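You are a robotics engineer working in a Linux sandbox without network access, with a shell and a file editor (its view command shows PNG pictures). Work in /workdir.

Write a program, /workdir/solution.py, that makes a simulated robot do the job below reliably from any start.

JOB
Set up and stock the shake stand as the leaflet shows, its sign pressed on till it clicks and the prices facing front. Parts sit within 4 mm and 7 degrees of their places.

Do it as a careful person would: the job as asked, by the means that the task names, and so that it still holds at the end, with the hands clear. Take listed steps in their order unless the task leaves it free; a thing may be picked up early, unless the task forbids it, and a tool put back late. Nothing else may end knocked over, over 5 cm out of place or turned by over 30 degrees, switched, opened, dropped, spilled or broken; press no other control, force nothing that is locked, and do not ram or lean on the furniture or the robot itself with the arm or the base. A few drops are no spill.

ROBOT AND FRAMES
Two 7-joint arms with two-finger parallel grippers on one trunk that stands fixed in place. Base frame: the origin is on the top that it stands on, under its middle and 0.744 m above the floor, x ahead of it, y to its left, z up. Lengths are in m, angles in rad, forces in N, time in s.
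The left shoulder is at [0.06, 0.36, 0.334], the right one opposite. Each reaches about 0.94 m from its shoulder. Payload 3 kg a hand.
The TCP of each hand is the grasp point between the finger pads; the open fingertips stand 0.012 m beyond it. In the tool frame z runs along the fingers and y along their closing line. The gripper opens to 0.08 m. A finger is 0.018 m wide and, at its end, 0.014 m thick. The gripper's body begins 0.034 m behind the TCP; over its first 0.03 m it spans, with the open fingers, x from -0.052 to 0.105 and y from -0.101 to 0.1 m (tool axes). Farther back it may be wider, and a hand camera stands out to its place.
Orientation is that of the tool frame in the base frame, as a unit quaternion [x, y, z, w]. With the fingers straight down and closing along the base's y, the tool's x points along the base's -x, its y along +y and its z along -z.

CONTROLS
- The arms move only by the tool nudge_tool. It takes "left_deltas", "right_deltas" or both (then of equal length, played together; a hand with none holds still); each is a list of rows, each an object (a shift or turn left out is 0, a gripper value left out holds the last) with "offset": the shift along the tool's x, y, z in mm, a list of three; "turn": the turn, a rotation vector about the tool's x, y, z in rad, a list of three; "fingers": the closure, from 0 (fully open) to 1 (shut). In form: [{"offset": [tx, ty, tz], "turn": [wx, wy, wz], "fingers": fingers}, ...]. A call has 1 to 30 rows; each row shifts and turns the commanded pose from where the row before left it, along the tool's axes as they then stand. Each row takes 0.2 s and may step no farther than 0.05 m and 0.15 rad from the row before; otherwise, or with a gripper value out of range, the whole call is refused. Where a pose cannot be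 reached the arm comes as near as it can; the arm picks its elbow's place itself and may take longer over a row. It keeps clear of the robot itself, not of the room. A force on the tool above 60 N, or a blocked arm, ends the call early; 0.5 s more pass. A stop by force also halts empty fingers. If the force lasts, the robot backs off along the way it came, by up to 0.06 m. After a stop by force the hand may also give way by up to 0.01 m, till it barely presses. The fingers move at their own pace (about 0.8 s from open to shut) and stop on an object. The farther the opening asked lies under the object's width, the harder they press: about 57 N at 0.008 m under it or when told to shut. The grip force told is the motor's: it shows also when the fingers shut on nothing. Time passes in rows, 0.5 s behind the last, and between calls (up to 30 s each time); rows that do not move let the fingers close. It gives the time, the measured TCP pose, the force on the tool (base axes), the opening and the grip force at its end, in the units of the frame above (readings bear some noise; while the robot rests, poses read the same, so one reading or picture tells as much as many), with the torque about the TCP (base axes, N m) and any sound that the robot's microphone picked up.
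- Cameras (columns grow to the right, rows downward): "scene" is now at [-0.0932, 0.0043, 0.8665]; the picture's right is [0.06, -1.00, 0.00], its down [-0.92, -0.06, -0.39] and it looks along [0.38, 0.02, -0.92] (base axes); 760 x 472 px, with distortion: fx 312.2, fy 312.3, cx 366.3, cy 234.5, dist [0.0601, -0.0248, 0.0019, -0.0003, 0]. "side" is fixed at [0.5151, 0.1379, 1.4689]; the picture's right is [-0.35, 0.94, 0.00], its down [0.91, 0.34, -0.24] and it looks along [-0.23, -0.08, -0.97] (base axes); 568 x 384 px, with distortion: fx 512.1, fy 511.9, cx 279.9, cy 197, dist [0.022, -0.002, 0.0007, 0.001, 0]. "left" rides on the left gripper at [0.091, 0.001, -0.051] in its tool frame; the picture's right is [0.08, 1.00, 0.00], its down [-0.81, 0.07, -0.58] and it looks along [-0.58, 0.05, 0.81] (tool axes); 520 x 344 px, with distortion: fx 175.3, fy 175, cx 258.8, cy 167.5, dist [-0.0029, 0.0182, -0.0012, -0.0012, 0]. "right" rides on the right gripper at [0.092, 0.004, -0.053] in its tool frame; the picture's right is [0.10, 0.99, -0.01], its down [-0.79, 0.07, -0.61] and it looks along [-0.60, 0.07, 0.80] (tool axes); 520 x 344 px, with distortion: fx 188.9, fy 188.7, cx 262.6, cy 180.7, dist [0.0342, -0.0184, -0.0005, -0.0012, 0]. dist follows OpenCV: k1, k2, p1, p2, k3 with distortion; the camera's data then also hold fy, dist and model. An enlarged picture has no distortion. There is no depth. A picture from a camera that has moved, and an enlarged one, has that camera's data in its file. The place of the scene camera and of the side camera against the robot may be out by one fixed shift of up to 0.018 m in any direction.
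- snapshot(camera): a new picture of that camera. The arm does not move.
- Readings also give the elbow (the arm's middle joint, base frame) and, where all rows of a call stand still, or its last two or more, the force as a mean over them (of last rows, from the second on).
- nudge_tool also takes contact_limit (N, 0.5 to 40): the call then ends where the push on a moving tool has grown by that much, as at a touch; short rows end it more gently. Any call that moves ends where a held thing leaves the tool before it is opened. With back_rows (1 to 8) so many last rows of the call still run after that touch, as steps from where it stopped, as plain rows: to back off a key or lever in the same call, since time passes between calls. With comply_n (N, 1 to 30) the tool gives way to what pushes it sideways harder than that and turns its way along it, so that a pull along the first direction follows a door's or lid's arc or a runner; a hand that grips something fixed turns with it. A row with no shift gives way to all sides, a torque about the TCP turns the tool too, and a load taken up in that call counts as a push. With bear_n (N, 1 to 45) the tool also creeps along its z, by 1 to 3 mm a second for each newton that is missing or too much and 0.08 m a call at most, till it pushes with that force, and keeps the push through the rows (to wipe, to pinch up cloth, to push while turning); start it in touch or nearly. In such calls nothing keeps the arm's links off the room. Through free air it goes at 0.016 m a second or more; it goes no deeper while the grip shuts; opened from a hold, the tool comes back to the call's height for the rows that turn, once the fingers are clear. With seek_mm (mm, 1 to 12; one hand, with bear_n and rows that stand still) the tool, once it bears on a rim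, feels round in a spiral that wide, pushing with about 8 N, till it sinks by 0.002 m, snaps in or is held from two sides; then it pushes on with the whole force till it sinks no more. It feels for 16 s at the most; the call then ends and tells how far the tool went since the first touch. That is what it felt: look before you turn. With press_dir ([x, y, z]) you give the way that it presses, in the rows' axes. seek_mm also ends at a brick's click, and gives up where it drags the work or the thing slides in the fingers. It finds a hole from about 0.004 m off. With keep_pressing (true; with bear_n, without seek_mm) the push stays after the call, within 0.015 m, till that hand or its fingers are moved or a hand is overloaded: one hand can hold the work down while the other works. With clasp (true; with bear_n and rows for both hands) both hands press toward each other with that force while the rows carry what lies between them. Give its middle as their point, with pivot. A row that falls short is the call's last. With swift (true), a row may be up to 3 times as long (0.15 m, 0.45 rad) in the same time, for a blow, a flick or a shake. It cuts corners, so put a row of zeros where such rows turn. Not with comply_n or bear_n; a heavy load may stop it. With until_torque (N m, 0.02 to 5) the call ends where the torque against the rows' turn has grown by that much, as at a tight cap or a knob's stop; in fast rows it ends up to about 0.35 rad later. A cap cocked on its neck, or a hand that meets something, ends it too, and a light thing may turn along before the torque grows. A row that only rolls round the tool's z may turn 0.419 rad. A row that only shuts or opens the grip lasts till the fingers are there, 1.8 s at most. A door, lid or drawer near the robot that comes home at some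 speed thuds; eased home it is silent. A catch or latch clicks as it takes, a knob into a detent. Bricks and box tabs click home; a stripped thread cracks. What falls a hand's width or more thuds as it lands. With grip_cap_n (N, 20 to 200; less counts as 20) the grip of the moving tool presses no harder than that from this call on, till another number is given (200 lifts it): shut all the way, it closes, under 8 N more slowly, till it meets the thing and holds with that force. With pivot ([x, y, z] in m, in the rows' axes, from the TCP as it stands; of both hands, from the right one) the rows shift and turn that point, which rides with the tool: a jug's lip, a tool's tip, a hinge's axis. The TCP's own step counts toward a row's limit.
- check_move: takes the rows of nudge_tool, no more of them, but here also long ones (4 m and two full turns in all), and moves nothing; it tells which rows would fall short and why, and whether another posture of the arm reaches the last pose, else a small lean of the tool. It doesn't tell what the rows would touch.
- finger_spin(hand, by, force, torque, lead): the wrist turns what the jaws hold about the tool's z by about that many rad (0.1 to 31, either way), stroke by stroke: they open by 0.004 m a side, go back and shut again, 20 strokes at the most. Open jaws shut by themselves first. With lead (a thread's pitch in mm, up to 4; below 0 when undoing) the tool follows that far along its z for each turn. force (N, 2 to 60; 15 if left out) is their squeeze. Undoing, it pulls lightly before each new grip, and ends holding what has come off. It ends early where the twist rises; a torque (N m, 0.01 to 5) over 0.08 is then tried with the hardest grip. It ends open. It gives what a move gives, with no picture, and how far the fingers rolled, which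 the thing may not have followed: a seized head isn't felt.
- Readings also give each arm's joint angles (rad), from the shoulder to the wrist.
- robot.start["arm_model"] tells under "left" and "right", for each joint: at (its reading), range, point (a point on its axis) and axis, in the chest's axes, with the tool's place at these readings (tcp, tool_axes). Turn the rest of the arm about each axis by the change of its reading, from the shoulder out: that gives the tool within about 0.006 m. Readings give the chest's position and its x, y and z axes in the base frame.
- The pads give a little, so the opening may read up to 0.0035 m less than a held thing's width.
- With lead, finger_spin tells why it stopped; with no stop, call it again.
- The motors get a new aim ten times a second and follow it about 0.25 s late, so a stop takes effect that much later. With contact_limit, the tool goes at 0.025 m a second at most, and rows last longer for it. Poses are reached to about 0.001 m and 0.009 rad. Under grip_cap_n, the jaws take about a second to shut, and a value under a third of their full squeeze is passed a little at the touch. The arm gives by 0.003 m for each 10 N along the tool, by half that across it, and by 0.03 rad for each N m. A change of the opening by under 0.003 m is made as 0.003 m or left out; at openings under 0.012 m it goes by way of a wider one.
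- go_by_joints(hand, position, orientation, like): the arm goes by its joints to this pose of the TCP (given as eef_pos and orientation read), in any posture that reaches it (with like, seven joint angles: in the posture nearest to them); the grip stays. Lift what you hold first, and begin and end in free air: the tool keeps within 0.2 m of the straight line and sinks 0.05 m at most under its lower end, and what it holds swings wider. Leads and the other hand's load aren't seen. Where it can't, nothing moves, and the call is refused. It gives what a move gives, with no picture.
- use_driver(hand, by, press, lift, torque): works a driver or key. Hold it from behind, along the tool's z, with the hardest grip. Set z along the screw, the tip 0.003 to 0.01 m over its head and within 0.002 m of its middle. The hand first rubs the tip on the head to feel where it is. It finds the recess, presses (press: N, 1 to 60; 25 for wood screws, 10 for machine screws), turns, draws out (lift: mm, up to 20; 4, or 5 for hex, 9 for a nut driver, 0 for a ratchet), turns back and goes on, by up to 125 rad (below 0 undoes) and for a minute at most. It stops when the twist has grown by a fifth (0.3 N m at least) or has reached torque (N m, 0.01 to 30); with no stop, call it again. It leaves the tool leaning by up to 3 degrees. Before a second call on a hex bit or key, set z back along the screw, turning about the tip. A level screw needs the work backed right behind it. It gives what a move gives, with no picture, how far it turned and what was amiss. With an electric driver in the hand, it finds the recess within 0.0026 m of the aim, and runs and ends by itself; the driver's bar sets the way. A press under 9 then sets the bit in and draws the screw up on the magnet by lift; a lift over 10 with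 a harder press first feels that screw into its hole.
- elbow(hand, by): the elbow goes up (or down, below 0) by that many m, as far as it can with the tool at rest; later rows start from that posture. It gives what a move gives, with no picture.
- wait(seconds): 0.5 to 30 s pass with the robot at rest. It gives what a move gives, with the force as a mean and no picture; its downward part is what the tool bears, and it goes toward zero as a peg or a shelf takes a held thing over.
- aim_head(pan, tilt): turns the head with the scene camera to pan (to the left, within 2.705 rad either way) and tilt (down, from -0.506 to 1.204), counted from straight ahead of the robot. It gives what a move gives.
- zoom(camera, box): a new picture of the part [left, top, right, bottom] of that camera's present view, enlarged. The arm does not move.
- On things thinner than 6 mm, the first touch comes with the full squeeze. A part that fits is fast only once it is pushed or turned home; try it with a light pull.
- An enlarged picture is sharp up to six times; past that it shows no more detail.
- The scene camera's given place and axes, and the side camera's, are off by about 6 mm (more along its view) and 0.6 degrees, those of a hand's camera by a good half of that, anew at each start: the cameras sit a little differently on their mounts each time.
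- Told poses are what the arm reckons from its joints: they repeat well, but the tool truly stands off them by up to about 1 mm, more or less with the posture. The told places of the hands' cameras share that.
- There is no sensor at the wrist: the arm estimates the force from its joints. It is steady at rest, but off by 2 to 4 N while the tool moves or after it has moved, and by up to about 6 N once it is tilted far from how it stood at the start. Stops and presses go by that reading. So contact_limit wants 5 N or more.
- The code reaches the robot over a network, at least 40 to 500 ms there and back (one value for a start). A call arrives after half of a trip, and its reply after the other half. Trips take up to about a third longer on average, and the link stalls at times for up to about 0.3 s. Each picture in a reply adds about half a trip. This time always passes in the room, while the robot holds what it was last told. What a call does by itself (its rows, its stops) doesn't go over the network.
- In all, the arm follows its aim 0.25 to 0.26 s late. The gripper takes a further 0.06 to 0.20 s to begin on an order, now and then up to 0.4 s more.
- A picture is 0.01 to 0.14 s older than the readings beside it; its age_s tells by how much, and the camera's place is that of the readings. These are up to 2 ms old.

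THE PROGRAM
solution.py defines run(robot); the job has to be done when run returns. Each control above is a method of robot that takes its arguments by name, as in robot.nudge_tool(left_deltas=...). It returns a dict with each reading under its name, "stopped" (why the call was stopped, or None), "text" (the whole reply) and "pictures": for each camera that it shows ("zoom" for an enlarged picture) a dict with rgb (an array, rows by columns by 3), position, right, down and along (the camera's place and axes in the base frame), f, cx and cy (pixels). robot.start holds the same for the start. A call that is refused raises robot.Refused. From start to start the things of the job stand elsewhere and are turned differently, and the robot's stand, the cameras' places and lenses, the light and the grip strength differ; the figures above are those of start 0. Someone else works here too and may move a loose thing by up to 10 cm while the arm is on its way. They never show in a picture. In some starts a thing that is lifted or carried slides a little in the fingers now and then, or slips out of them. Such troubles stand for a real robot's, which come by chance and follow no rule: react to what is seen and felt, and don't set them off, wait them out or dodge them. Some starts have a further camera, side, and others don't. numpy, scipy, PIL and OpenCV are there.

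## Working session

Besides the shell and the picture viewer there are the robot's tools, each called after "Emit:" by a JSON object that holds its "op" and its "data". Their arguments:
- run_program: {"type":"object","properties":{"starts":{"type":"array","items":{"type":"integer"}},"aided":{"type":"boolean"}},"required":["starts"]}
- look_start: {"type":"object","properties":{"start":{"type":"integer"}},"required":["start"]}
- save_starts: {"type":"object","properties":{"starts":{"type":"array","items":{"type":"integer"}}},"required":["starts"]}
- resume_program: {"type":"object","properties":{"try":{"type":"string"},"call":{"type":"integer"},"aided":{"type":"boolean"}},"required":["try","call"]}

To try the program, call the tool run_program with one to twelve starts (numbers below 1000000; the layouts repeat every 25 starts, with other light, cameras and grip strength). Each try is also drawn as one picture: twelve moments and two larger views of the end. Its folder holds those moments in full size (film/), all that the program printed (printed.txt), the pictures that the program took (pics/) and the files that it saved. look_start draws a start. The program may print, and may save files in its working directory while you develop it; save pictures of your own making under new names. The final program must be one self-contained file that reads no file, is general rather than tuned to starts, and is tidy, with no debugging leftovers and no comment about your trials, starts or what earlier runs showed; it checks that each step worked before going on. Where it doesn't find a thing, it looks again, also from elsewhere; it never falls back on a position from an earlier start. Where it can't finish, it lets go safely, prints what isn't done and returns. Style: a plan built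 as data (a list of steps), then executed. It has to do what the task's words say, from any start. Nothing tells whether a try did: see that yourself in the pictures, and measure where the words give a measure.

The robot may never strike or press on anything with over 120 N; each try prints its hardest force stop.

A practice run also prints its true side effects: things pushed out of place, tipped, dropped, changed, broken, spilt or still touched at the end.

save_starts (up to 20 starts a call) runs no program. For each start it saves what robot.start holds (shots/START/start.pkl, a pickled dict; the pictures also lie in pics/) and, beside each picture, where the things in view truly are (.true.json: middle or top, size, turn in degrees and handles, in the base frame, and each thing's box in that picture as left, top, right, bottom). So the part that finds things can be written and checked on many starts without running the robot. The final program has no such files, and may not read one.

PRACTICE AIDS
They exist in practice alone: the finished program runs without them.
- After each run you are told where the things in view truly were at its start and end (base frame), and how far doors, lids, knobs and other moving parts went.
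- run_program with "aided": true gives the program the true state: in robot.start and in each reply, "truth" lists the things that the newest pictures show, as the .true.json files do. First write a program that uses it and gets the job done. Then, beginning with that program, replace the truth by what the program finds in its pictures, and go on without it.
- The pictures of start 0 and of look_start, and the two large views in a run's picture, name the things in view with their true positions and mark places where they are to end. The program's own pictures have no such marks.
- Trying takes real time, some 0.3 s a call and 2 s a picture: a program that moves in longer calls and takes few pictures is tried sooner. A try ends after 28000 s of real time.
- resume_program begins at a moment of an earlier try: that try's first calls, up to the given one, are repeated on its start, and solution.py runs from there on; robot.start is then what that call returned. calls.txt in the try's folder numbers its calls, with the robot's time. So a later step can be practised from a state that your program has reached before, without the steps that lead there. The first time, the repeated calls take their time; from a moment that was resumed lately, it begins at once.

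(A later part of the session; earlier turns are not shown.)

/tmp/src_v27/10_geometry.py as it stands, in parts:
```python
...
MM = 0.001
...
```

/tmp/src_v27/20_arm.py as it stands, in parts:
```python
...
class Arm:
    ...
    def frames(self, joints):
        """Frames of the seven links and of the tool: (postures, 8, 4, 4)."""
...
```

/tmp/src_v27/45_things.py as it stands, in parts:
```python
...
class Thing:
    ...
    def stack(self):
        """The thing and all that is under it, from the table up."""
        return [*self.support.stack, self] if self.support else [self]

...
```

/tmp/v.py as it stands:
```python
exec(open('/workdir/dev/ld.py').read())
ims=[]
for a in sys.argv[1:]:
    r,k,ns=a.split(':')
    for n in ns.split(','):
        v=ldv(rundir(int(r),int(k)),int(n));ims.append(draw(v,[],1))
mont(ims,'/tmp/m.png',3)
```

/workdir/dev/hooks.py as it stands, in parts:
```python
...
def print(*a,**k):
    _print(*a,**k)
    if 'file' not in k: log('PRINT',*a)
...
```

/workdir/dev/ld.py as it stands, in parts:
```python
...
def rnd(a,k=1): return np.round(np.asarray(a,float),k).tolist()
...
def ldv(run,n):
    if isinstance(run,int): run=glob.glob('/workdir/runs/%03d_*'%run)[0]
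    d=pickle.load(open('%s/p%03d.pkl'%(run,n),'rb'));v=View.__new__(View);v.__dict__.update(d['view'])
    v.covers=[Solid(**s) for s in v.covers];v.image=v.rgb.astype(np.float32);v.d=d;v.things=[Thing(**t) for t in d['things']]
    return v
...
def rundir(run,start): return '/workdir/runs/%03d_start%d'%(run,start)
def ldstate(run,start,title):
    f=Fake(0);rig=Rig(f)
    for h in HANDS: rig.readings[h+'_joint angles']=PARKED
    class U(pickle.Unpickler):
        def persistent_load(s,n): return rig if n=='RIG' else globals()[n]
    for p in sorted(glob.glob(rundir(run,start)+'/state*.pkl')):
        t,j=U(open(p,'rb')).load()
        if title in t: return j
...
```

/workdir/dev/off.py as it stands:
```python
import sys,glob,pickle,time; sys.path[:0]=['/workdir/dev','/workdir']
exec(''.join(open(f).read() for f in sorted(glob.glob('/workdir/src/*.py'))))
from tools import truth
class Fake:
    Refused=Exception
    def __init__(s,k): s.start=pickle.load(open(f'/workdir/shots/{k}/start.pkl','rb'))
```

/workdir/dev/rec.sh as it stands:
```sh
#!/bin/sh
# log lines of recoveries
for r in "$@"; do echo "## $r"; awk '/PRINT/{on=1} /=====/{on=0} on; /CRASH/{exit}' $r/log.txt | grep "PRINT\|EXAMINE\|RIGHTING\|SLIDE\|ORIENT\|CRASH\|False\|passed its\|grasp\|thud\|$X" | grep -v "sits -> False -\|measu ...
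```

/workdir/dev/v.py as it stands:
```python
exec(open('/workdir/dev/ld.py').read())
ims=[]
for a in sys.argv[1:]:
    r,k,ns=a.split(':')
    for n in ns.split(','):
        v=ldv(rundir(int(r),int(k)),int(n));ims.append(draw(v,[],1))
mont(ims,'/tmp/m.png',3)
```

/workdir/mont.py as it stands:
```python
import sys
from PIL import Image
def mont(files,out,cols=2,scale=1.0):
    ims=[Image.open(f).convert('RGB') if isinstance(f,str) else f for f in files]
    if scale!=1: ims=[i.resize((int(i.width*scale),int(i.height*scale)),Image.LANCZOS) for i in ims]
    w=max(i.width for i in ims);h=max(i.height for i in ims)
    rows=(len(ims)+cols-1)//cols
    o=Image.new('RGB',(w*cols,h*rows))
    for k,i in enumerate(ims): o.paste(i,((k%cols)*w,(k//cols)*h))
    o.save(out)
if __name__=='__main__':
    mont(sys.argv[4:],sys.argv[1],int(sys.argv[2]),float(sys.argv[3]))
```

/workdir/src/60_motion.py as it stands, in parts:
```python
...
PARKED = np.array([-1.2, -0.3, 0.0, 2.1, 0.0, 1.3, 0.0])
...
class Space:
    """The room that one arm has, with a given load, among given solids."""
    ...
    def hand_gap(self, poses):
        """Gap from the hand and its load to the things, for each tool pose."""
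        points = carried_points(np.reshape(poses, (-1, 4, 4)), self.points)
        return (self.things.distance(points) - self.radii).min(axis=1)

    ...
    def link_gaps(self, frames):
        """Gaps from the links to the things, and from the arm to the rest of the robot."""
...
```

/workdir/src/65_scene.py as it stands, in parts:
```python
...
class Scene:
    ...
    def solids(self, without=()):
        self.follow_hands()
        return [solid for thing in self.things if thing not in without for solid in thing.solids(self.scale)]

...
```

Emit:
{"op": "run_program", "data": {"starts": [302,305,306,310,319,320,324,314], "aided": true}}

```text
start 302: the program ran to its end; ended at 1733 s after 851 calls; force stops 0; side effects: none; picture: runs/036_start302/film.png
truly, at the start (base frame, m): stand base middle [0.374, 0.146, 0.014], turned -8.0 degrees; punched back panel middle [0.465, 0.477, 0.071], turned -55.0 degrees; lane divider middle [0.346, 0.558, 0.025], turned 125.0 degrees; lane divider middle [0.502, 0.338, 0.025], turned 125.0 degrees; price ticket middle [0.379, 0.416, 0.017], turned 125.0 degrees; shake bottle middle [0.202, 0.236, 0.052], turned -97.0 degrees; shake bottle middle [0.464, -0.112, 0.052], turned -81.0 degrees; price ticket middle [0.422, 0.355, 0.017], turned 125.0 degrees; shake bottle middle [0.24, -0.074, 0.052], turned -119.0 degrees; shake bottle middle [0.231, -0.258, 0.052], turned -136.0 degrees; price ticket middle [0.336, 0.477, 0.017], turned 125.0 degrees; shake bottle middle [0.354, -0.214, 0.052], turned -113.0 degrees; shake bottle middle [0.432, -0.031, 0.052], turned 145.0 degrees; header sign middle [0.428, 0.451, 0.025], turned 125.0 degrees; stand leaflet middle [0.649, -0.168, 0.122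], turned -89.0 degrees; slotted block middle [0.424, 0.448, -0.001], turned -55.0 degrees
truly, at the end (base frame, m): stand base middle [0.374, 0.146, 0.014], turned -8.0 degrees; punched back panel middle [0.385, 0.215, 0.079], turned -8.0 degrees; lane divider middle [0.404, 0.144, 0.033], turned -8.0 degrees; lane divider middle [0.345, 0.153, 0.033], turned 172.0 degrees; price ticket middle [0.373, -0.053, -0.008], turned -114.0 degrees; shake bottle middle [0.311, 0.13, 0.066], turned -105.0 degrees; shake bottle middle [0.32, 0.185, 0.066], turned -84.0 degrees; price ticket middle [0.363, 0.075, 0.025], turned -8.0 degrees; shake bottle middle [0.379, 0.173, 0.066], turned -37.0 degrees; shake bottle middle [0.371, 0.121, 0.066], turned 96.0 degrees; price ticket middle [0.337, 0.478, 0.017], turned 125.0 degrees; shake bottle middle [0.437, 0.167, 0.066], turned -2.0 degrees; shake bottle middle [0.432, 0.114, 0.066], turned -175.0 degrees; header sign middle [0.385, 0.215, 0.172], turned 172.0 degrees
truly, parts that move: stapler arm turns from 0 (shut) to 9 (open) degrees: -0 at the start, -0 to -0 on the way, -0 at the end
put in the back left bottle: dropped bottle
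put in the back right bottle: dropped bottle
put in the left ticket: dropped ticket
put in the left ticket: the ticket cannot be set down as it is held
put in the left ticket: the ticket cannot be set down as it is held
put in the left ticket: there is no place to set the ticket down
put in the left ticket: there is no place to set the ticket down
put in the left ticket: there is no place to set the ticket down
put in the left ticket: there is no place to set the ticket down
put in the left ticket: there is no place to set the ticket down
put in the left ticket: there is no place to set the ticket down
put in the left ticket: there is no place to set the ticket down
put in the left ticket: there is no place to set the ticket down
put in the left ticket: there is no place to set the ticket down
Not done: put in the left ticket; put in the right ticket; check the stand; take the hands clear.
VERDICT worst 60.3 front right bottle [2.3, 1.6, 0.6] 0 0 left ticket [58.8, 0.6, 0.3] 0 0 right ticket [-60.3, 0.6, 0.3] 0 0

start 305: the program ran to its end; ended at 3119 s after 1410 calls; force stops 1, the hardest at 60 N; side effects: none; picture: runs/036_start305/film.png
truly, at the start (base frame, m): stand base middle [0.392, -0.178, 0.02], turned 106.0 degrees; punched back panel middle [0.503, 0.143, 0.073], turned -70.0 degrees; lane divider middle [0.416, 0.244, 0.03], turned 110.0 degrees; lane divider middle [0.502, 0.01, 0.03], turned 110.0 degrees; price ticket middle [0.411, 0.109, 0.023], turned 110.0 degrees; shake bottle middle [0.248, -0.358, 0.055], turned 93.0 degrees; shake bottle middle [0.172, -0.616, 0.055], turned -103.0 degrees; price ticket middle [0.435, 0.044, 0.023], turned 110.0 degrees; shake bottle middle [0.293, -0.434, 0.055], turned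 -85.0 degrees; shake bottle middle [0.347, -0.507, 0.055], turned 24.0 degrees; price ticket middle [0.387, 0.174, 0.023], turned 110.0 degrees; shake bottle middle [0.378, -0.662, 0.055], turned 5.0 degrees; shake bottle middle [0.421, -0.383, 0.055], turned 109.0 degrees; header sign middle [0.463, 0.129, 0.03], turned 110.0 degrees; stand leaflet middle [0.63, -0.555, 0.14], turned -90.0 degrees; slotted block middle [0.459, 0.127, 0.006], turned -70.0 degrees
truly, at the end (base frame, m): stand base middle [0.392, -0.178, 0.02], turned 106.0 degrees; punched back panel middle [0.329, -0.196, 0.08], turned -74.0 degrees; lane divider middle [0.383, -0.152, 0.038], turned 105.0 degrees; lane divider middle [0.397, -0.205, 0.038], turned 105.0 degrees; price ticket middle [0.412, 0.111, 0.023], turned 110.0 degrees; shake bottle middle [0.427, -0.225, 0.068], turned -170.0 degrees; shake bottle middle [0.38, -0.239, 0.068], turned -70.0 degrees; price ticket middle [0.446, 0.187, 0.023], turned -69.0 degrees; shake bottle middle [0.413, -0.172, 0.068], turned -40.0 degrees; shake bottle middle [0.366, -0.184, 0.068], turned 59.0 degrees; price ticket middle [0.389, 0.176, 0.023], turned 109.0 degrees; shake bottle middle [0.399, -0.118, 0.068], turned 80.0 degrees; shake bottle middle [0.351, -0.132, 0.068], turned -175.0 degrees; header sign middle [0.329, -0.196, 0.167], turned 106.0 degrees; yellow trigger middle [0.324, 0.548, 0.144], turned to -0.0 degrees (shut 0.0, open 20.0); yellow-collared spray head middle [0.324, 0.52, 0.097], turned -90.0 degrees
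truly, parts that move: purple trigger turns from 0 (shut) to 20 (open) degrees: -0 at the start, -0 to -0 on the way, -0 at the end; blue trigger turns from 0 (shut) to 20 (open) degrees: -0 at the start, -0 to -0 on the way, -0 at the end; stapler arm turns from 0 (shut) to 9 (open) degrees: -0 at the start, -0 to -0 on the way, -0 at the end; orange trigger turns from 0 (shut) to 20 (open) degrees: -0 at the start, -0 to -0 on the way, -0 at the end; yellow trigger turns from 0 (shut) to 20 (open) degrees: -0 at the start, -0 to -0 on the way, -0 at the end
put in the back left bottle: the right arm was stopped: stopped (right hand): the held thing left the tool; the commanded pose is now the measured one
put in the back middle bottle: dropped bottle
put in the front left bottle: dropped bottle
put in the middle ticket: dropped ticket
put in the middle ticket: the fingers did not get the ticket
put in the middle ticket: the ticket cannot be set down as it is held
put in the middle ticket: the ticket cannot be set down as it is held
put in the middle ticket: the ticket cannot be set down as it is held
put in the middle ticket: the ticket slipped out of the fingers
put in the middle ticket: the fingers did not get the ticket
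put in the middle ticket: the ticket cannot be set down as it is held
put in the middle ticket: the ticket cannot be set down as it is held
put in the middle ticket: the fingers did not get the ticket
put in the middle ticket: the ticket cannot be set down as it is held
put in the middle ticket: the ticket cannot be set down as it is held
Not done: put in the middle ticket; put in the left ticket; put in the right ticket; check the stand; take the hands clear.
VERDICT worst 329.8 middle ticket [272.8, -31.6, -7.2] 4 0 left ticket [328.2, -31.6, -7.2] 4 0 right ticket [217.4, -31.6, -7.2] 4 0

start 306: the program ran to its end; ended at 2060 s after 1016 calls; force stops 0; side effects: none; picture: runs/036_start306/film.png
truly, at the start (base frame, m): stand base middle [0.385, 0.128, 0.016], turned 139.0 degrees; punched back panel middle [0.443, 0.427, 0.075], turned -120.0 degrees; lane divider middle [0.467, 0.573, 0.028], turned 60.0 degrees; lane divider middle [0.328, 0.333, 0.028], turned 60.0 degrees; price ticket middle [0.349, 0.482, 0.019], turned 60.0 degrees; shake bottle middle [0.367, -0.073, 0.055], turned -141.0 degrees; shake bottle middle [0.233, -0.083, 0.055], turned 93.0 degrees; price ticket middle [0.31, 0.415, 0.019], turned 60.0 degrees; shake bottle middle [0.425, -0.181, 0.055], turned 32.0 degrees; shake bottle middle [0.24, -0.205, 0.055], turned 83.0 degrees; price ticket middle [0.387, 0.548, 0.019], turned 60.0 degrees; shake bottle middle [0.352, -0.308, 0.055], turned -177.0 degrees; shake bottle middle [0.178, 0.121, 0.055], turned -164.0 degrees; header sign middle [0.402, 0.451, 0.028], turned 60.0 degrees; stand leaflet middle [0.598, -0.243, 0.119], turned -99.0 degrees; slotted block middle [0.398, 0.453, 0.001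], turned -120.0 degrees
truly, at the end (base frame, m): stand base middle [0.385, 0.128, 0.016], turned 139.0 degrees; punched back panel middle [0.337, 0.074, 0.083], turned 139.0 degrees; lane divider middle [0.359, 0.146, 0.036], turned -41.0 degrees; lane divider middle [0.407, 0.106, 0.036], turned 139.0 degrees; price ticket middle [0.481, 0.144, 0.028], turned 139.0 degrees; shake bottle middle [0.447, 0.107, 0.07], turned -88.0 degrees; shake bottle middle [0.411, 0.064, 0.07], turned 113.0 degrees; price ticket middle [0.434, 0.184, 0.028], turned 139.0 degrees; shake bottle middle [0.364, 0.105, 0.07], turned 16.0 degrees; shake bottle middle [0.401, 0.146, 0.07], turned 72.0 degrees; price ticket middle [0.387, 0.225, 0.028], turned 139.0 degrees; shake bottle middle [0.318, 0.144, 0.07], turned 142.0 degrees; shake bottle middle [0.356, 0.189, 0.07], turned -175.0 degrees; header sign middle [0.337, 0.074, 0.18], turned -41.0 degrees; blue-collared spray head middle [0.55, 0.85, 0.091], turned -92.0 degrees
truly, parts that move: stapler arm turns from 0 (shut) to 9 (open) degrees: -0 at the start, -0 to -0 on the way, -0 at the end
put in the back middle bottle: dropped bottle
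put in the front left bottle: dropped bottle
put in the middle ticket: dropped ticket
put in the middle ticket: the ticket cannot be set down as it is held
put in the left ticket: dropped ticket
put in the left ticket: the ticket cannot be set down as it is held
The stand is set up and stocked.
VERDICT worst 2.6

start 310: the program ran to its end; ended at 4617 s after 2518 calls; force stops 0; side effects: none; picture: runs/036_start310/film.png
truly, at the start (base frame, m): stand base middle [0.321, 0.131, 0.02], turned 97.0 degrees; punched back panel middle [0.338, 0.414, 0.078], turned -95.0 degrees; lane divider middle [0.299, 0.556, 0.031], turned 85.0 degrees; lane divider middle [0.273, 0.281, 0.031], turned 85.0 degrees; price ticket middle [0.23, 0.424, 0.023], turned 85.0 degrees; shake bottle middle [0.376, -0.053, 0.059], turned 16.0 degrees; shake bottle middle [0.242, -0.142, 0.059], turned 35.0 degrees; price ticket middle [0.223, 0.347, 0.023], turned 85.0 degrees; shake bottle middle [0.452, -0.352, 0.059], turned -126.0 degrees; shake bottle middle [0.175, -0.264, 0.059], turned 146.0 degrees; price ticket middle [0.237, 0.501, 0.023], turned 85.0 degrees; shake bottle middle [0.491, -0.147, 0.059], turned 155.0 degrees; shake bottle middle [0.273, -0.056, 0.059], turned 138.0 degrees; header sign middle [0.291, 0.418, 0.031], turned 85.0 degrees; stand leaflet middle [0.656, -0.22, 0.12], turned -86.0 degrees
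truly, at the end (base frame, m): stand base middle [0.321, 0.131, 0.02], turned 98.0 degrees; punched back panel middle [0.248, 0.122, 0.086], turned 97.0 degrees; lane divider middle [0.322, 0.1, 0.039], turned 98.0 degrees; lane divider middle [0.314, 0.161, 0.039], turned 98.0 degrees; price ticket middle [0.23, 0.424, 0.023], turned 85.0 degrees; shake bottle middle [0.301, 0.069, 0.073], turned -38.0 degrees; shake bottle middle [0.355, 0.075, 0.073], turned 102.0 degrees; price ticket middle [0.148, 0.42, -0.003], turned 8.0 degrees; shake bottle middle [0.289, 0.126, 0.073], turned 152.0 degrees; shake bottle middle [0.346, 0.133, 0.073], turned 78.0 degrees; price ticket middle [0.237, 0.501, 0.023], turned 85.0 degrees; shake bottle middle [0.337, 0.194, 0.073], turned -168.0 degrees; shake bottle middle [0.281, 0.188, 0.073], turned -45.0 degrees; header sign middle [0.248, 0.122, 0.183], turned 97.0 degrees; purple-collared spray head middle [0.334, 0.827, 0.094], turned -86.0 degrees; orange-collared spray head middle [0.404, 0.832, 0.094], turned -86.0 degrees
truly, parts that move: stapler arm turns from 0 (shut) to 9 (open) degrees: -0 at the start, -0 to -0 on the way, -0 at the end
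put in the back right bottle: dropped bottle
put in the front middle bottle: dropped bottle
put in the front middle bottle: the bottle slipped out of the fingers
put in the middle ticket: dropped ticket
put in the middle ticket: cannot find the ticket
put in the middle ticket: cannot find the ticket
put in the middle ticket: cannot find the ticket
put in the middle ticket: cannot find the ticket
put in the middle ticket: cannot find the ticket
put in the middle ticket: cannot find the ticket
put in the middle ticket: cannot find the ticket
put in the middle ticket: cannot find the ticket
put in the middle ticket: cannot find the ticket
put in the middle ticket: cannot find the ticket
put in the middle ticket: cannot find the ticket
Not done: put in the middle ticket; put in the left ticket; put in the right ticket; check the stand; take the hands clear.
VERDICT worst 385.9 back left bottle [3.5, -2.6, -0.1] 0 0 middle ticket [303.1, 126.0, -8.0] -13 0 left ticket [364.7, 126.0, -8.0] -13 0

start 319: the program ran to its end; ended at 3647 s after 2169 calls; force stops 0; side effects: none; picture: runs/036_start319/film.png
truly, at the start (base frame, m): stand base middle [0.352, 0.154, 0.013], turned -80.0 degrees; punched back panel middle [0.401, 0.459, 0.067], turned -97.0 degrees; lane divider middle [0.37, 0.592, 0.023], turned 83.0 degrees; lane divider middle [0.337, 0.338, 0.023], turned 83.0 degrees; price ticket middle [0.302, 0.472, 0.016], turned 83.0 degrees; shake bottle middle [0.139, 0.147, 0.049], turned -131.0 degrees; shake bottle middle [0.299, -0.117, 0.049], turned 64.0 degrees; price ticket middle [0.293, 0.401, 0.016], turned 83.0 degrees; shake bottle middle [0.169, -0.026, 0.049], turned 157.0 degrees; shake bottle middle [0.358,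 -0.216, 0.049], turned 161.0 degrees; price ticket middle [0.311, 0.542, 0.016], turned 83.0 degrees; shake bottle middle [0.155, 0.044, 0.049], turned -75.0 degrees; shake bottle middle [0.397, -0.051, 0.049], turned -173.0 degrees; header sign middle [0.358, 0.464, 0.023], turned 83.0 degrees; stand leaflet middle [0.54, -0.227, 0.129], turned -97.0 degrees; calculator middle [0.588, 0.542, -0.001], turned -128.0 degrees
truly, at the end (base frame, m): stand base middle [0.353, 0.154, 0.013], turned -80.0 degrees; punched back panel middle [0.419, 0.164, 0.074], turned -80.0 degrees; lane divider middle [0.351, 0.183, 0.031], turned 100.0 degrees; lane divider middle [0.36, 0.126, 0.031], turned -80.0 degrees; price ticket middle [0.303, 0.474, 0.016], turned 83.0 degrees; shake bottle middle [0.322, 0.206, 0.062], turned 148.0 degrees; shake bottle middle [0.37, 0.213, 0.062], turned 134.0 degrees; price ticket middle [0.305, 0.454, 0.029], turned -14.0 degrees; shake bottle middle [0.381, 0.158, 0.062], turned -126.0 degrees; shake bottle middle [0.33, 0.15, 0.062], turned -92.0 degrees; price ticket middle [0.312, 0.544, 0.016], turned 84.0 degrees; shake bottle middle [0.39, 0.102, 0.062], turned -95.0 degrees; shake bottle middle [0.339, 0.094, 0.062], turned -80.0 degrees; header sign middle [0.419, 0.164, 0.163], turned 100.0 degrees; blue-collared spray head middle [0.558, 0.843, 0.089], turned -97.0 degrees
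truly, parts that move: stapler arm turns from 0 (shut) to 9 (open) degrees: -0 at the start, -0 to -0 on the way, -0 at the end
put in the back left bottle: dropped bottle
put in the back middle bottle: dropped bottle
put in the back right bottle: the left arm was stopped: stopped (left hand): the held thing left the tool; the commanded pose is now the measured one
put in the middle ticket: dropped ticket
put in the middle ticket: the ticket cannot be set down as it is held
put in the middle ticket: there is no place to set the ticket down
put in the middle ticket: there is no place to set the ticket down
put in the middle ticket: there is no place to set the ticket down
put in the middle ticket: there is no place to set the ticket down
put in the middle ticket: there is no place to set the ticket down
put in the middle ticket: there is no place to set the ticket down
put in the middle ticket: there is no place to set the ticket down
put in the middle ticket: there is no place to set the ticket down
put in the middle ticket: there is no place to set the ticket down
put in the middle ticket: there is no place to set the ticket down
Not done: put in the middle ticket; put in the left ticket; put in the right ticket; check the stand; take the hands clear.
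VERDICT worst 367.5 middle ticket [-303.6, 71.0, 5.9] 66 90 left ticket [-246.7, 71.0, 5.9] 66 90 right ticket [-360.5, 71.0, 5.9] 66 90

start 320: the program ran to its end; ended at 1847 s after 799 calls; force stops 1, the hardest at 90 N; side effects: none; picture: runs/036_start320/film.png
truly, at the start (base frame, m): stand base middle [0.527, 0.075, 0.015], turned 96.0 degrees; punched back panel middle [0.331, 0.192, 0.072], turned -96.0 degrees; lane divider middle [0.295, 0.331, 0.026], turned 84.0 degrees; lane divider middle [0.265, 0.065, 0.026], turned 84.0 degrees; price ticket middle [0.226, 0.204, 0.018], turned 84.0 degrees; shake bottle middle [0.372, -0.306, 0.053], turned 81.0 degrees; shake bottle middle [0.284, -0.118, 0.053], turned -164.0 degrees; price ticket middle [0.218, 0.13, 0.018], turned 84.0 degrees; shake bottle middle [0.154, -0.23, 0.053], turned 141.0 degrees; shake bottle middle [0.425, -0.084, 0.053], turned 84.0 degrees; price ticket middle [0.234, 0.278, 0.018], turned 84.0 degrees; shake bottle middle [0.21, -0.323, 0.053], turned 64.0 degrees; shake bottle middle [0.147, -0.064, 0.053], turned 67.0 degrees; header sign middle [0.285, 0.197, 0.026], turned 84.0 degrees; stand leaflet middle [0.598, -0.356, 0.132], turned -91.0 degrees; calculator middle [0.654, 0.41, 0.001], turned -95.0 degrees
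truly, at the end (base frame, m): stand base middle [0.523, 0.159, 0.015], turned 84.0 degrees; punched back panel middle [0.453, 0.168, 0.08], turned -96.0 degrees; lane divider middle [0.524, 0.189, 0.034], turned 84.0 degrees; lane divider middle [0.517, 0.13, 0.034], turned -96.0 degrees; price ticket middle [0.226, 0.204, 0.018], turned 84.0 degrees; shake bottle middle [0.539, 0.096, 0.067], turned 135.0 degrees; shake bottle middle [0.49, 0.106, 0.067], turned -176.0 degrees; price ticket middle [0.218, 0.13, 0.018], turned 84.0 degrees; shake bottle middle [0.549, 0.157, 0.067], turned 105.0 degrees; shake bottle middle [0.499, 0.16, 0.067], turned 80.0 degrees; price ticket middle [0.234, 0.278, 0.018], turned 84.0 degrees; shake bottle middle [0.554, 0.216, 0.067], turned 28.0 degrees; shake bottle middle [0.501, 0.222, 0.067], turned 91.0 degrees; header sign middle [0.453, 0.168, 0.173], turned -96.0 degrees; yellow-collared spray head middle [0.334, 0.718, 0.091], turned -93.0 degrees; purple-collared spray head middle [0.404, 0.715, 0.091], turned -93.0 degrees
see that the hands can get at the base: dropped bottle
put in the back right bottle: dropped bottle
put in the back right bottle: the right arm was stopped: stopped (right hand): the force on the tool passed its limit at 90 N (the readings are from after the stop); the commanded pose is now the measured one
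put in the middle ticket: no hand can take the ticket to its place
put in the middle ticket: no hand can take the ticket to its place
put in the middle ticket: no hand can take the ticket to its place
put in the middle ticket: no hand can take the ticket to its place
put in the middle ticket: no hand can take the ticket to its place
put in the middle ticket: no hand can take the ticket to its place
put in the middle ticket: no hand can take the ticket to its place
put in the middle ticket: no hand can take the ticket to its place
put in the middle ticket: no hand can take the ticket to its place
put in the middle ticket: no hand can take the ticket to its place
put in the middle ticket: no hand can take the ticket to its place
put in the middle ticket: no hand can take the ticket to its place
Not done: put in the middle ticket; put in the left ticket; put in the right ticket; check the stand; take the hands clear.
VERDICT worst 372.1 back left bottle [3.5, -3.1, -0.0] 0 0 back middle bottle [-1.2, -6.1, -0.0] 0 0 front middle bottle [1.4, -2.8, -0.0] 0 0

start 324: the program ran to its end; ended at 1938 s after 900 calls; force stops 0; side effects: none; picture: runs/036_start324/film.png
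truly, at the start (base frame, m): stand base middle [0.278, 0.007, 0.022], turned -90.0 degrees; punched back panel middle [0.429, 0.338, 0.079], turned -105.0 degrees; lane divider middle [0.415, 0.482, 0.033], turned 75.0 degrees; lane divider middle [0.344, 0.222, 0.033], turned 75.0 degrees; price ticket middle [0.326, 0.366, 0.025], turned 75.0 degrees; shake bottle middle [0.298, -0.412, 0.06], turned 58.0 degrees; shake bottle middle [0.44, -0.101, 0.06], turned -86.0 degrees; price ticket middle [0.306, 0.294, 0.025], turned 75.0 degrees; shake bottle middle [0.38, -0.226, 0.06], turned -87.0 degrees; shake bottle middle [0.219, -0.169, 0.06], turned -147.0 degrees; price ticket middle [0.346, 0.439, 0.025], turned 75.0 degrees; shake bottle middle [0.308, -0.3, 0.06], turned 73.0 degrees; shake bottle middle [0.463, 0.065, 0.06], turned -177.0 degrees; header sign middle [0.384, 0.351, 0.033], turned 75.0 degrees; stand leaflet middle [0.591, -0.345, 0.12], turned -85.0 degrees; calculator middle [0.576, 0.431, 0.007], turned -109.0 degrees
truly, at the end (base frame, m): stand base middle [0.278, 0.007, 0.022], turned -90.0 degrees; punched back panel middle [0.349, 0.006, 0.087], turned -90.0 degrees; lane divider middle [0.281, 0.037, 0.041], turned 90.0 degrees; lane divider middle [0.281, -0.023, 0.041], turned -90.0 degrees; price ticket middle [0.206, 0.068, 0.033], turned -90.0 degrees; shake bottle middle [0.254, 0.067, 0.074], turned -92.0 degrees; shake bottle middle [0.31, 0.067, 0.074], turned 93.0 degrees; price ticket middle [0.207, 0.008, 0.033], turned -90.0 degrees; shake bottle middle [0.255, 0.007, 0.074], turned -87.0 degrees; shake bottle middle [0.31, 0.007, 0.074], turned -87.0 degrees; price ticket middle [0.206, -0.053, 0.033], turned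 -90.0 degrees; shake bottle middle [0.309, -0.054, 0.074], turned 163.0 degrees; shake bottle middle [0.254, -0.052, 0.074], turned 66.0 degrees; header sign middle [0.349, 0.006, 0.181], turned 90.0 degrees; purple-collared spray head middle [0.346, 0.735, 0.097], turned -89.0 degrees; orange-collared spray head middle [0.416, 0.737, 0.097], turned -89.0 degrees
put in the back left bottle: dropped bottle
put in the back right bottle: dropped bottle
put in the left ticket: dropped ticket
put in the left ticket: the ticket cannot be set down as it is held
put in the right ticket: dropped ticket
The stand is set up and stocked.
VERDICT worst 1.7

start 314: the program ran to its end; ended at 5238 s after 2492 calls; force stops 1, the hardest at 60 N; side effects: shake berry ticket was dropped, not set down; picture: runs/036_start314/film.png
truly, at the start (base frame, m): stand base middle [0.221, -0.001, 0.019], turned 34.0 degrees; punched back panel middle [0.275, 0.335, 0.077], turned -89.0 degrees; lane divider middle [0.221, 0.472, 0.03], turned 91.0 degrees; lane divider middle [0.225, 0.196, 0.03], turned 91.0 degrees; price ticket middle [0.167, 0.333, 0.022], turned 91.0 degrees; shake bottle middle [0.406, -0.154, 0.058], turned 99.0 degrees; shake bottle middle [0.171, -0.167, 0.058], turned -62.0 degrees; price ticket middle [0.168, 0.256, 0.022], turned 91.0 degrees; shake bottle middle [0.394, -0.368, 0.058], turned 104.0 degrees; shake bottle middle [0.451, -0.262, 0.058], turned -177.0 degrees; price ticket middle [0.166, 0.41, 0.022], turned 91.0 degrees; shake bottle middle [0.331, -0.302, 0.058], turned -57.0 degrees; shake bottle middle [0.448, 0.102, 0.058], turned -108.0 degrees; header sign middle [0.228, 0.334, 0.03], turned 91.0 degrees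; stand leaflet middle [0.619, -0.329, 0.132], turned -87.0 degrees; stapler arm middle [0.666, -0.691, 0.034], turned to -0.0 degrees (shut 0.0, open 9.0)
truly, at the end (base frame, m): stand base middle [0.221, -0.001, 0.019], turned 34.0 degrees; punched back panel middle [0.18, 0.059, 0.086], turned 34.0 degrees; lane divider middle [0.245, 0.018, 0.038], turned 34.0 degrees; lane divider middle [0.195, -0.016, 0.038], turned 34.0 degrees; price ticket middle [0.199, 0.333, 0.022], turned 91.0 degrees; shake bottle middle [0.153, -0.009, 0.072], turned -17.0 degrees; shake bottle middle [0.183, -0.057, 0.072], turned 2.0 degrees; price ticket middle [0.138, 0.18, -0.004], turned 53.0 degrees; shake bottle middle [0.233, -0.021, 0.072], turned -169.0 degrees; shake bottle middle [0.203, 0.025, 0.072], turned -173.0 degrees; price ticket middle [0.197, 0.41, 0.022], turned 91.0 degrees; shake bottle middle [0.255, 0.059, 0.072], turned -113.0 degrees; shake bottle middle [0.285, 0.014, 0.072], turned -163.0 degrees; header sign middle [0.18, 0.059, 0.182], turned -146.0 degrees; yellow-collared spray head middle [0.245, 0.727, 0.093], turned -87.0 degrees; purple-collared spray head middle [0.315, 0.731, 0.093], turned -87.0 degrees
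truly, parts that move: stapler arm turns from 0 (shut) to 9 (open) degrees: -0 at the start, -0 to -0 on the way, -0 at the end
put in the back left bottle: dropped bottle
put in the back middle bottle: dropped bottle
put in the middle ticket: dropped ticket
put in the middle ticket: cannot find the ticket
put in the middle ticket: cannot find the ticket
put in the middle ticket: cannot find the ticket
put in the middle ticket: cannot find the ticket
put in the middle ticket: cannot find the ticket
put in the middle ticket: cannot find the ticket
put in the middle ticket: cannot find the ticket
put in the middle ticket: cannot find the ticket
put in the middle ticket: cannot find the ticket
put in the middle ticket: cannot find the ticket
put in the middle ticket: cannot find the ticket
Not done: put in the middle ticket; put in the left ticket; put in the right ticket; check the stand; take the hands clear.
VERDICT worst 288.2 middle ticket [32.8, 270.2, -34.3] 19 90 left ticket [94.3, 270.2, -34.3] 19 90 right ticket [-28.6, 270.2, -34.3] 19 90
```

```bash
cd /workdir; X=zzz W=170 dev/rec.sh runs/036_start320 | head -24; grep -n "90 N" runs/036_start320/log.txt | head -1 | cut -c1-20
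```

```text
## runs/036_start320
89 P: dropped bottle
123 EXAMINE True bottle [367,-57,53] [0,0,1]   TRUE [0,0.3,0.2] yaw -4.0 tilt 0
129 grasp -> 0.0334 0.0336 41.2
148 grasp -> 0.0209 0.0208 40.9
340 P: dropped bottle
376 EXAMINE True bottle [244,-69,16] [1,-0,0.01] askew  TRUE [0.4,-0.2,0.5] yaw -0.3 tilt 90
376 RIGHTING bottle left w49 at[6,0,65] tilt34->up(T) [220,-60,-8] c0.8
382 grasp -> 0.0471 0.0494 40.6
427 grasp -> 0.0346 0.0336 40.9
432 ! go_by_joints stopped (right hand): the force on the tool passed its limit at 90 N (the readings are from after the stop) None
432 P: the right arm was stopped: stopped (right hand): the force on the tool passed its limit at 90 N (the readings are from after the stop); the commanded pose is now t
445 locate -> LOCATE base False ([453,90,-8],97)
469 grasp -> 0.0331 0.0336 40.4
561 P: no hand can take the ticket to its place
798 P: put in the middle ticket; put in the left ticket; put in the right ticket; check the stand; take the hands clear.
798 PRINT VERDICT worst 372.1 back left bottle [3.5,-3.1,-0] 0 0 back middle bottle [-1.2,-6.1,-0] 0 0 front middle bottle [1.4,-2.8,-0] 0 0
231:[432|907|1624]  
```

```bash
cd /workdir && sed -n 215,236p runs/036_start320/log.txt | cut -c1-330; tail -n +1 runs/036_start320/swings.txt | grep -n right | awk -F: '{print}' | sed -n 1,200p | grep -n "" | tail -0; grep -n "" runs/036_start320/calls.txt | sed -n 420,436p
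```

```text
[364|710|1339]    ODD POSTURE left [0.276, -0.25, 0.169, 2.442, 0.19, 1.361, 0.923] [0.748, 0.054, 0.059, 2.132, 0.463, 1.26, 1.712] [0.602, 0.052, 0.208, 2.136, 0.457, 1.253, 1.717]
[376|735|1366] fits -> bottle [81, 83, 85] ['0.93 [244.0, -69.0, 16.0] t89', '0.93 [244.0, -69.0, 15.0] t89', '0.93 [244.0, -69.0, 16.0] t89']
[376|735|1366] examine -> EXAMINE True bottle [244.0, -69.0, 16.0] [1.0, -0.0, 0.01] askew  TRUE [0.4, -0.2, 0.5] yaw -0.3 tilt 90
[376|735|1412] bring RIGHTING bottle left w49 at[6.0, 0.0, 65.0] tilt34->up(T) [220.0, -60.0, -8.0] c0.8
[379|773|1434]   measure bottle [86] True 0.96/0.92 moved [0.7, -0.6, 0.1] [0.0, 0.1, -0.0] TRUE [-0.4, 0.3, 0.4] yaw -0.2 tilt 90
[382|780|1438] grasp -> 0.0471 0.0494 40.6
[386|789|1450] measure_hold HOLD
[405|844|1540]    REFUSED go_by_joints was refused: it found no way there; nothing moved right [2.281, 0.03, 2.217, 1.569, 0.634, 0.428, 0.279] [2.389, -0.7, 2.287, 0.255, -0.28, 0.306, 1.151]
[407|846|1545]    ODD POSTURE right [2.34, -0.34, 2.236, 0.908, 0.197, 0.37, 0.703] [2.389, -0.7, 2.287, 0.255, -0.28, 0.306, 1.151] [2.627, -0.531, 2.178, 0.62, -0.609, 0.166, 1.388]
[415|868|1570] sink -> True left [0.0, 0.4, 0.1] open 0.0471 F [1.0, -2.0, -7.6]
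[417|872|1572] sits -> False -
[417|872|1594] next_move -> right bottle 2 cost 1.10 grip 0.05 direct
[417|872|1594] bring
[424|891|1608]   measure bottle [89] True 1.00/1.00 moved [0.3, -0.8, 0.3] [0.0, 0.0, 0.0] TRUE [-0.3, 0.8, -0.1] yaw -23.0 tilt 0
[427|897|1612] grasp -> 0.0346 0.0336 40.9
[432|906|1624]    ODD POSTURE right [0.663, 0.346, 0.271, 1.532, 0.04, 1.398, 0.798] [0.664, 0.436, 0.267, 1.715, 0.016, 1.128, 0.791] [0.667, 0.379, 0.269, 1.581, 0.031, 1.319, 0.796]
[432|907|1624]    ! go_by_joints stopped (right hand): the force on the tool passed its limit at 90 N (the readings are from after the stop) None
[432|907|1624] PRINT put in the back right bottle: the right arm was stopped: stopped (right hand): the force on the tool passed its limit at 90 N (the readings are from after the stop); the commanded pose is now the measured one
[445|923|1649] fit_support -> 93 0.23 ([405.0, 102.0, -8.0], 84) 0.981
[445|923|1650] fit_support -> 93 0.24 ([409.0, 105.0, -8.0], -96) 0.989
[445|923|1651] fit_support -> 93 0.26 ([409.0, 101.0, -8.0], -96) 1.001
[445|923|1652] fit_support -> 93 0.25 ([406.0, 107.0, -8.0], 84) 0.979
420:420 891.0 s wait
421:421 891.1 s zoom
422:422 892.6 s nudge_tool
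423:423 896.0 s nudge_tool
424:424 897.4 s nudge_tool
425:425 898.6 s nudge_tool
426:426 900.0 s nudge_tool
427:427 901.6 s go_by_joints
428:428 905.7 s go_by_joints
429:429 906.8 s go_by_joints
430:430 910.1 s go_by_joints
431:431 911.2 s wait
432:432 911.3 s snapshot
433:433 913.9 s go_by_joints
434:434 915.0 s wait
435:435 915.1 s snapshot
436:436 916.4 s nudge_tool
```

```bash
cd /workdir && sed -n 196,214p runs/036_start320/log.txt | cut -c1-200; grep "stand base" runs/036_start320/truth.txt; python dev/v.py 36:320:76,77,78,79,93,94
```

```text
[335|665|1271] grasp -> 0.0334 0.0336 41.2
[339|671|1278] DROPPING bottle
[340|672|1279] PRINT put in the back right bottle: dropped bottle
[360|703|1305] fit_support -> 78 0.91 ([453.0, 90.0, -8.0], 97) 0.990
[360|703|1306] fit_support -> 78 0.46 ([429.0, 92.0, -8.0], -83) 0.994
[360|703|1307] fit_support -> 78 0.45 ([429.0, 92.0, -9.0], -83) 0.995
[360|703|1307] fit_support -> 78 0.91 ([453.0, 90.0, -9.0], 97) 0.991
[360|703|1307]   measure panel [78] True 0.92/0.91 moved [-0.0, -0.5, 0.1] [-0.3, 0.0, -0.0] TRUE [0.3, 0.6, 0.1] yaw 0.3 tilt 0
[360|703|1307] locate -> LOCATE base True ([453.0, 90.0, -8.0], 97)
[363|710|1313] fit_support -> 79 0.93 ([280.0, 198.0, -8.0], -97) 0.991
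[363|710|1314] fit_support -> 79 0.79 ([280.0, 198.0, -8.0], 83) 0.991
[363|710|1314] fit_support -> 79 0.80 ([280.0, 198.0, -8.0], 83) 0.991
[363|710|1314] fit_support -> 79 0.93 ([280.0, 198.0, -8.0], -97) 0.991
[363|710|1314] locate -> LOCATE rack True ([280.0, 198.0, -8.0], -97)
[363|710|1315]   measure bottle [74, 75, 76, 77] True 0.92/0.91 moved [-0.1, -0.2, -0.1] [0.0, 0.0, 0.0] TRUE [1.2, 1.8, 1.0] yaw -26.0 tilt 0
[363|710|1315]   measure bottle [74, 75, 76, 77] True 0.92/0.91 moved [-0.1, -0.1, -0.1] [0.0, 0.0, 0.0] TRUE [0.9, 1.5, 0.8] yaw -9.0 tilt 0
[363|710|1315]   measure bottle [74, 75, 76, 77] True 0.92/0.90 moved [-0.1, 0.0, -0.1] [0.0, 0.0, 0.0] TRUE [1.3, 1.0, 1.2] yaw -39.0 tilt 0
[363|710|1316] hunt -> bottle [('0.47', 229.0, -57.0), ('0.46', 301.0, -67.0), ('0.22', 475.0, 695.0)]
[363|710|1331] fits -> bottle [74, 75, 76, 77] ['0.97 [243.0, -70.0, 15.0] t90', '0.55 [230.0, -51.0, 64.0] t173', '0.45 [393.0, 150.0, 60.0] t19']
1 0 stand base [0.527, 0.075, 0.015] 96.0 0
158 350 stand base [0.452, 0.091, 0.015] 97.0 0
424 891 stand base [0.523, 0.159, 0.015] 84.0 0
```

View /tmp/m.png

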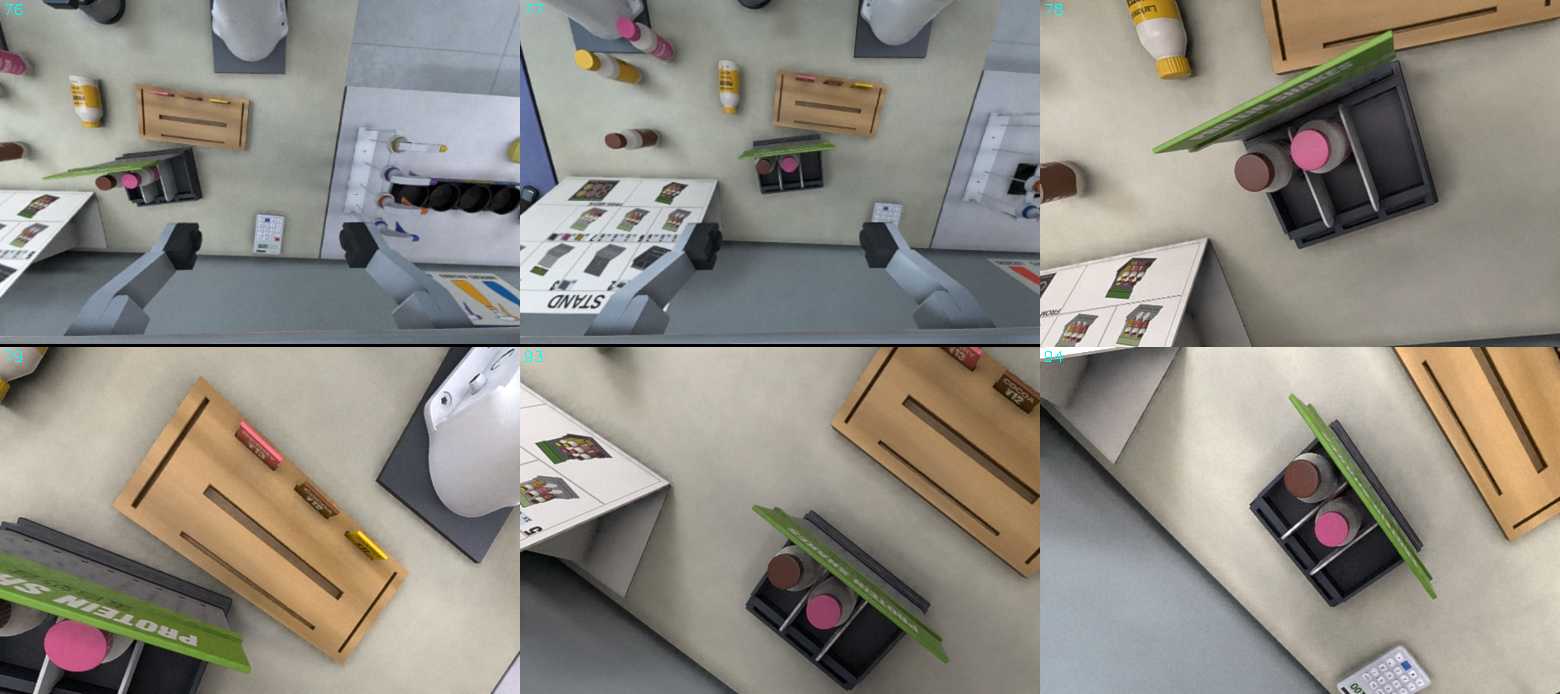

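```bash
cd /workdir && cat > dev/t43.py <<'E'
exec(open('/workdir/dev/ld.py').read())
import re
R=rundir(36,320);job=ldstate(36,320,'back right');sc=job.scene
for n in range(84,92):
    v=ldv(R,n);print(n,v.camera,round(v.d['state']['t']),[(t['centre'],t['yaw']) for t in v.d['truth'] if t['name']=='stand base'])
stand=[s for t in sc.things if t.stack[0].kind=='base' for s in t.solids(sc.scale)]
L=[l for l in open(R+'/swings.txt')]
i0=[i for i,l in enumerate(L) if '0.748, 0.054' in l][0]
for l in L[i0:i0+40]:
    h=l.split()[0];a,b=[np.array(eval(x)) for x in re.findall(r'\[.*?\]',l)]
    sp=Space(sc.rig,h,stand,(),PARKED);f=sp.arm.frames(np.linspace(a,b,30))
    print(h,rnd(f[-1,7,:3,3]/MM,0),'links %.0f hand %.0f'%(sp.link_gaps(f)[0].min()/MM,sp.hand_gap(f[:,7]).min()/MM),l.split()[-1],rnd(b-a,1))
    if '0.664, 0.436' in l: break
E
OMP_NUM_THREADS=1 python dev/t43.py; ls runs/036_start320/film
```

```text
84 left 735 [([0.452, 0.091, 0.015], 97.0)]
85 left 735 [([0.452, 0.091, 0.015], 97.0)]
86 left 773 [([0.452, 0.091, 0.015], 97.0)]
87 left 789 [([0.452, 0.091, 0.015], 97.0)]
88 right 825 [([0.452, 0.091, 0.015], 97.0)]
89 right 891 [([0.523, 0.159, 0.015], 84.0)]
90 right 911 [([0.523, 0.159, 0.015], 84.0)]
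91 right 915 [([0.523, 0.159, 0.015], 84.0)]
left [346.0, -49.0, 282.0] links 162 hand 56 12.4 [0.5, 0.3, -0.1, -0.3, 0.3, -0.1, 0.8]
left [346.0, -49.0, 222.0] links 103 hand 39 1.0 [0.2, 0.1, -0.1, 0.0, 0.0, -0.1, -0.1]
left [296.0, -30.0, 237.0] links 103 hand 38 4.4 [0.0, -0.3, 0.1, 0.3, -0.1, -0.3, -1.8]
left [225.0, -75.0, 246.0] links 116 hand 43 4.2 [0.0, -0.0, 0.2, -0.0, -0.4, -0.1, 1.9]
left [247.0, -70.0, 77.0] links 38 hand 27 36.8 [0.1, 0.6, -0.3, -0.2, 0.5, 0.1, -4.3]
left [225.0, -63.0, 116.0] links 37 hand 32 5.5 [-0.0, 0.2, 0.0, -0.3, -0.2, 0.6, 3.0]
right [481.0, -610.0, 725.0] links 511 hand 734 10.3 [0.7, -0.1, -0.0, -0.4, 0.0, -0.1, 0.0]
right [414.0, -322.0, 987.0] links 549 hand 732 1.8 [0.7, -0.1, -0.0, -0.4, 0.0, -0.1, 0.0]
right [141.0, -303.0, 1159.0] links 593 hand 776 1.9 [0.7, -0.1, -0.0, -0.4, 0.0, -0.1, 0.0]
right [62.0, -588.0, 1187.0] links 607 hand 937 2.7 [0.7, -0.1, -0.0, -0.4, 0.0, -0.1, 0.0]
right [-48.0, -754.0, 1147.0] links 572 hand 1071 1.9 [0.4, -0.0, 0.8, 0.1, 0.3, -0.2, 0.3]
right [203.0, -975.0, 1015.0] links 525 hand 1156 2.2 [0.5, 0.0, 0.8, 0.0, 0.2, -0.2, 0.3]
right [-126.0, -1033.0, 669.0] links 525 hand 1120 2.4 [0.1, 0.4, 0.3, 0.9, -0.1, 0.3, -1.3]
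right [90.0, -833.0, 283.0] links 530 hand 807 3.3 [0.1, 0.4, 0.3, 0.9, -0.0, 0.3, -1.3]
right [-144.0, -569.0, 204.0] links 535 hand 645 2.0 [-0.7, -0.7, -0.6, 0.6, 0.8, 0.9, 0.7]
right [-207.0, -67.0, 306.0] links 491 hand 487 3.1 [0.0, -0.1, -0.9, 0.0, -0.3, -1.6, 0.8]
right [1.0, -91.0, 168.0] links 478 hand 375 3.5 [-0.6, 1.0, 0.5, -0.3, -2.1, 1.2, 1.7]
right [-86.0, -273.0, 228.0] links 480 hand 375 10.8 [-0.2, 0.0, 0.2, -0.0, 1.0, 0.2, -1.0]
right [-235.0, -266.0, 182.0] links 412 hand 458 2.5 [0.1, -0.2, -0.3, 0.3, 1.3, -0.4, 0.0]
right [42.0, -760.0, 284.0] links 412 hand 545 2.6 [1.1, 0.7, 1.1, 0.0, 0.2, -0.9, -0.9]
right [-91.0, -1027.0, 742.0] links 500 hand 718 3.0 [0.1, -0.7, 0.1, -1.3, -0.9, -0.1, 0.9]
right [156.0, -1032.0, 947.0] links 535 hand 1121 1.9 [0.1, -0.4, 0.0, -0.7, -0.5, -0.1, 0.4]
right [483.0, -891.0, 985.0] links 524 hand 1076 1.9 [0.0, -0.4, 0.1, -0.7, -0.5, -0.1, 0.4]
right [-73.0, -833.0, 1109.0] links 508 hand 1076 4.0 [-0.4, -0.1, -1.1, 0.1, 0.2, 0.4, -0.1]
right [75.0, -369.0, 1193.0] links 539 hand 990 2.6 [-0.4, -0.1, -1.1, 0.1, 0.3, 0.4, -0.1]
right [181.0, -154.0, 1090.0] links 581 hand 856 2.1 [-0.8, 0.1, -0.0, 0.3, 0.1, 0.1, -0.3]
right [459.0, -235.0, 903.0] links 600 hand 675 2.1 [-0.7, 0.1, -0.0, 0.3, 0.0, 0.1, -0.3]
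right [509.0, -577.0, 674.0] links 552 hand 647 2.8 [-0.8, 0.1, -0.0, 0.3, 0.0, 0.1, -0.3]
right [232.0, -803.0, 450.0] links 511 hand 673 2.0 [-0.8, 0.1, 0.0, 0.3, 0.1, 0.1, -0.3]
left [226.0, -62.0, 176.0] links 37 hand 39 8.7 [-0.0, -0.1, 0.0, 0.0, 0.0, 0.1, 0.0]
left [541.0, 369.0, 295.0] links 36 hand -7 2.5 [-0.9, -0.4, -0.2, 0.1, -0.1, -0.2, -0.2]
left [232.0, 802.0, 450.0] links 342 hand 246 2.5 [-1.0, -0.4, -0.2, 0.1, -0.1, -0.2, -0.2]
right [494.0, -374.0, 302.0] links 354 hand 306 2.4 [0.9, 0.0, 0.2, 0.4, -0.0, -0.3, -0.5]
right [220.0, -59.0, 170.0] links 104 hand 39 2.3 [1.0, 0.0, 0.2, 0.4, -0.0, -0.3, -0.5]
right [220.0, -60.0, 290.0] links 127 hand 79 1.6 [0.1, -0.3, -0.1, -0.1, 0.1, 0.4, -0.1]
right [441.0, 148.0, 357.0] links 220 hand 143 4.1 [-0.1, 0.9, -0.1, -1.2, -0.0, 0.3, 1.9]
right [441.0, 148.0, 237.0] links 152 hand 61 1.1 [0.0, 0.1, -0.0, 0.2, -0.0, -0.3, -0.0]
00_0s.png
01_60s.png
02_101s.png
03_198s.png
04_303s.png
05_468s.png
06_650s.png
07_962s.png
08_1125s.png
09_1385s.png
10_1639s.png
11_1847s.png
```

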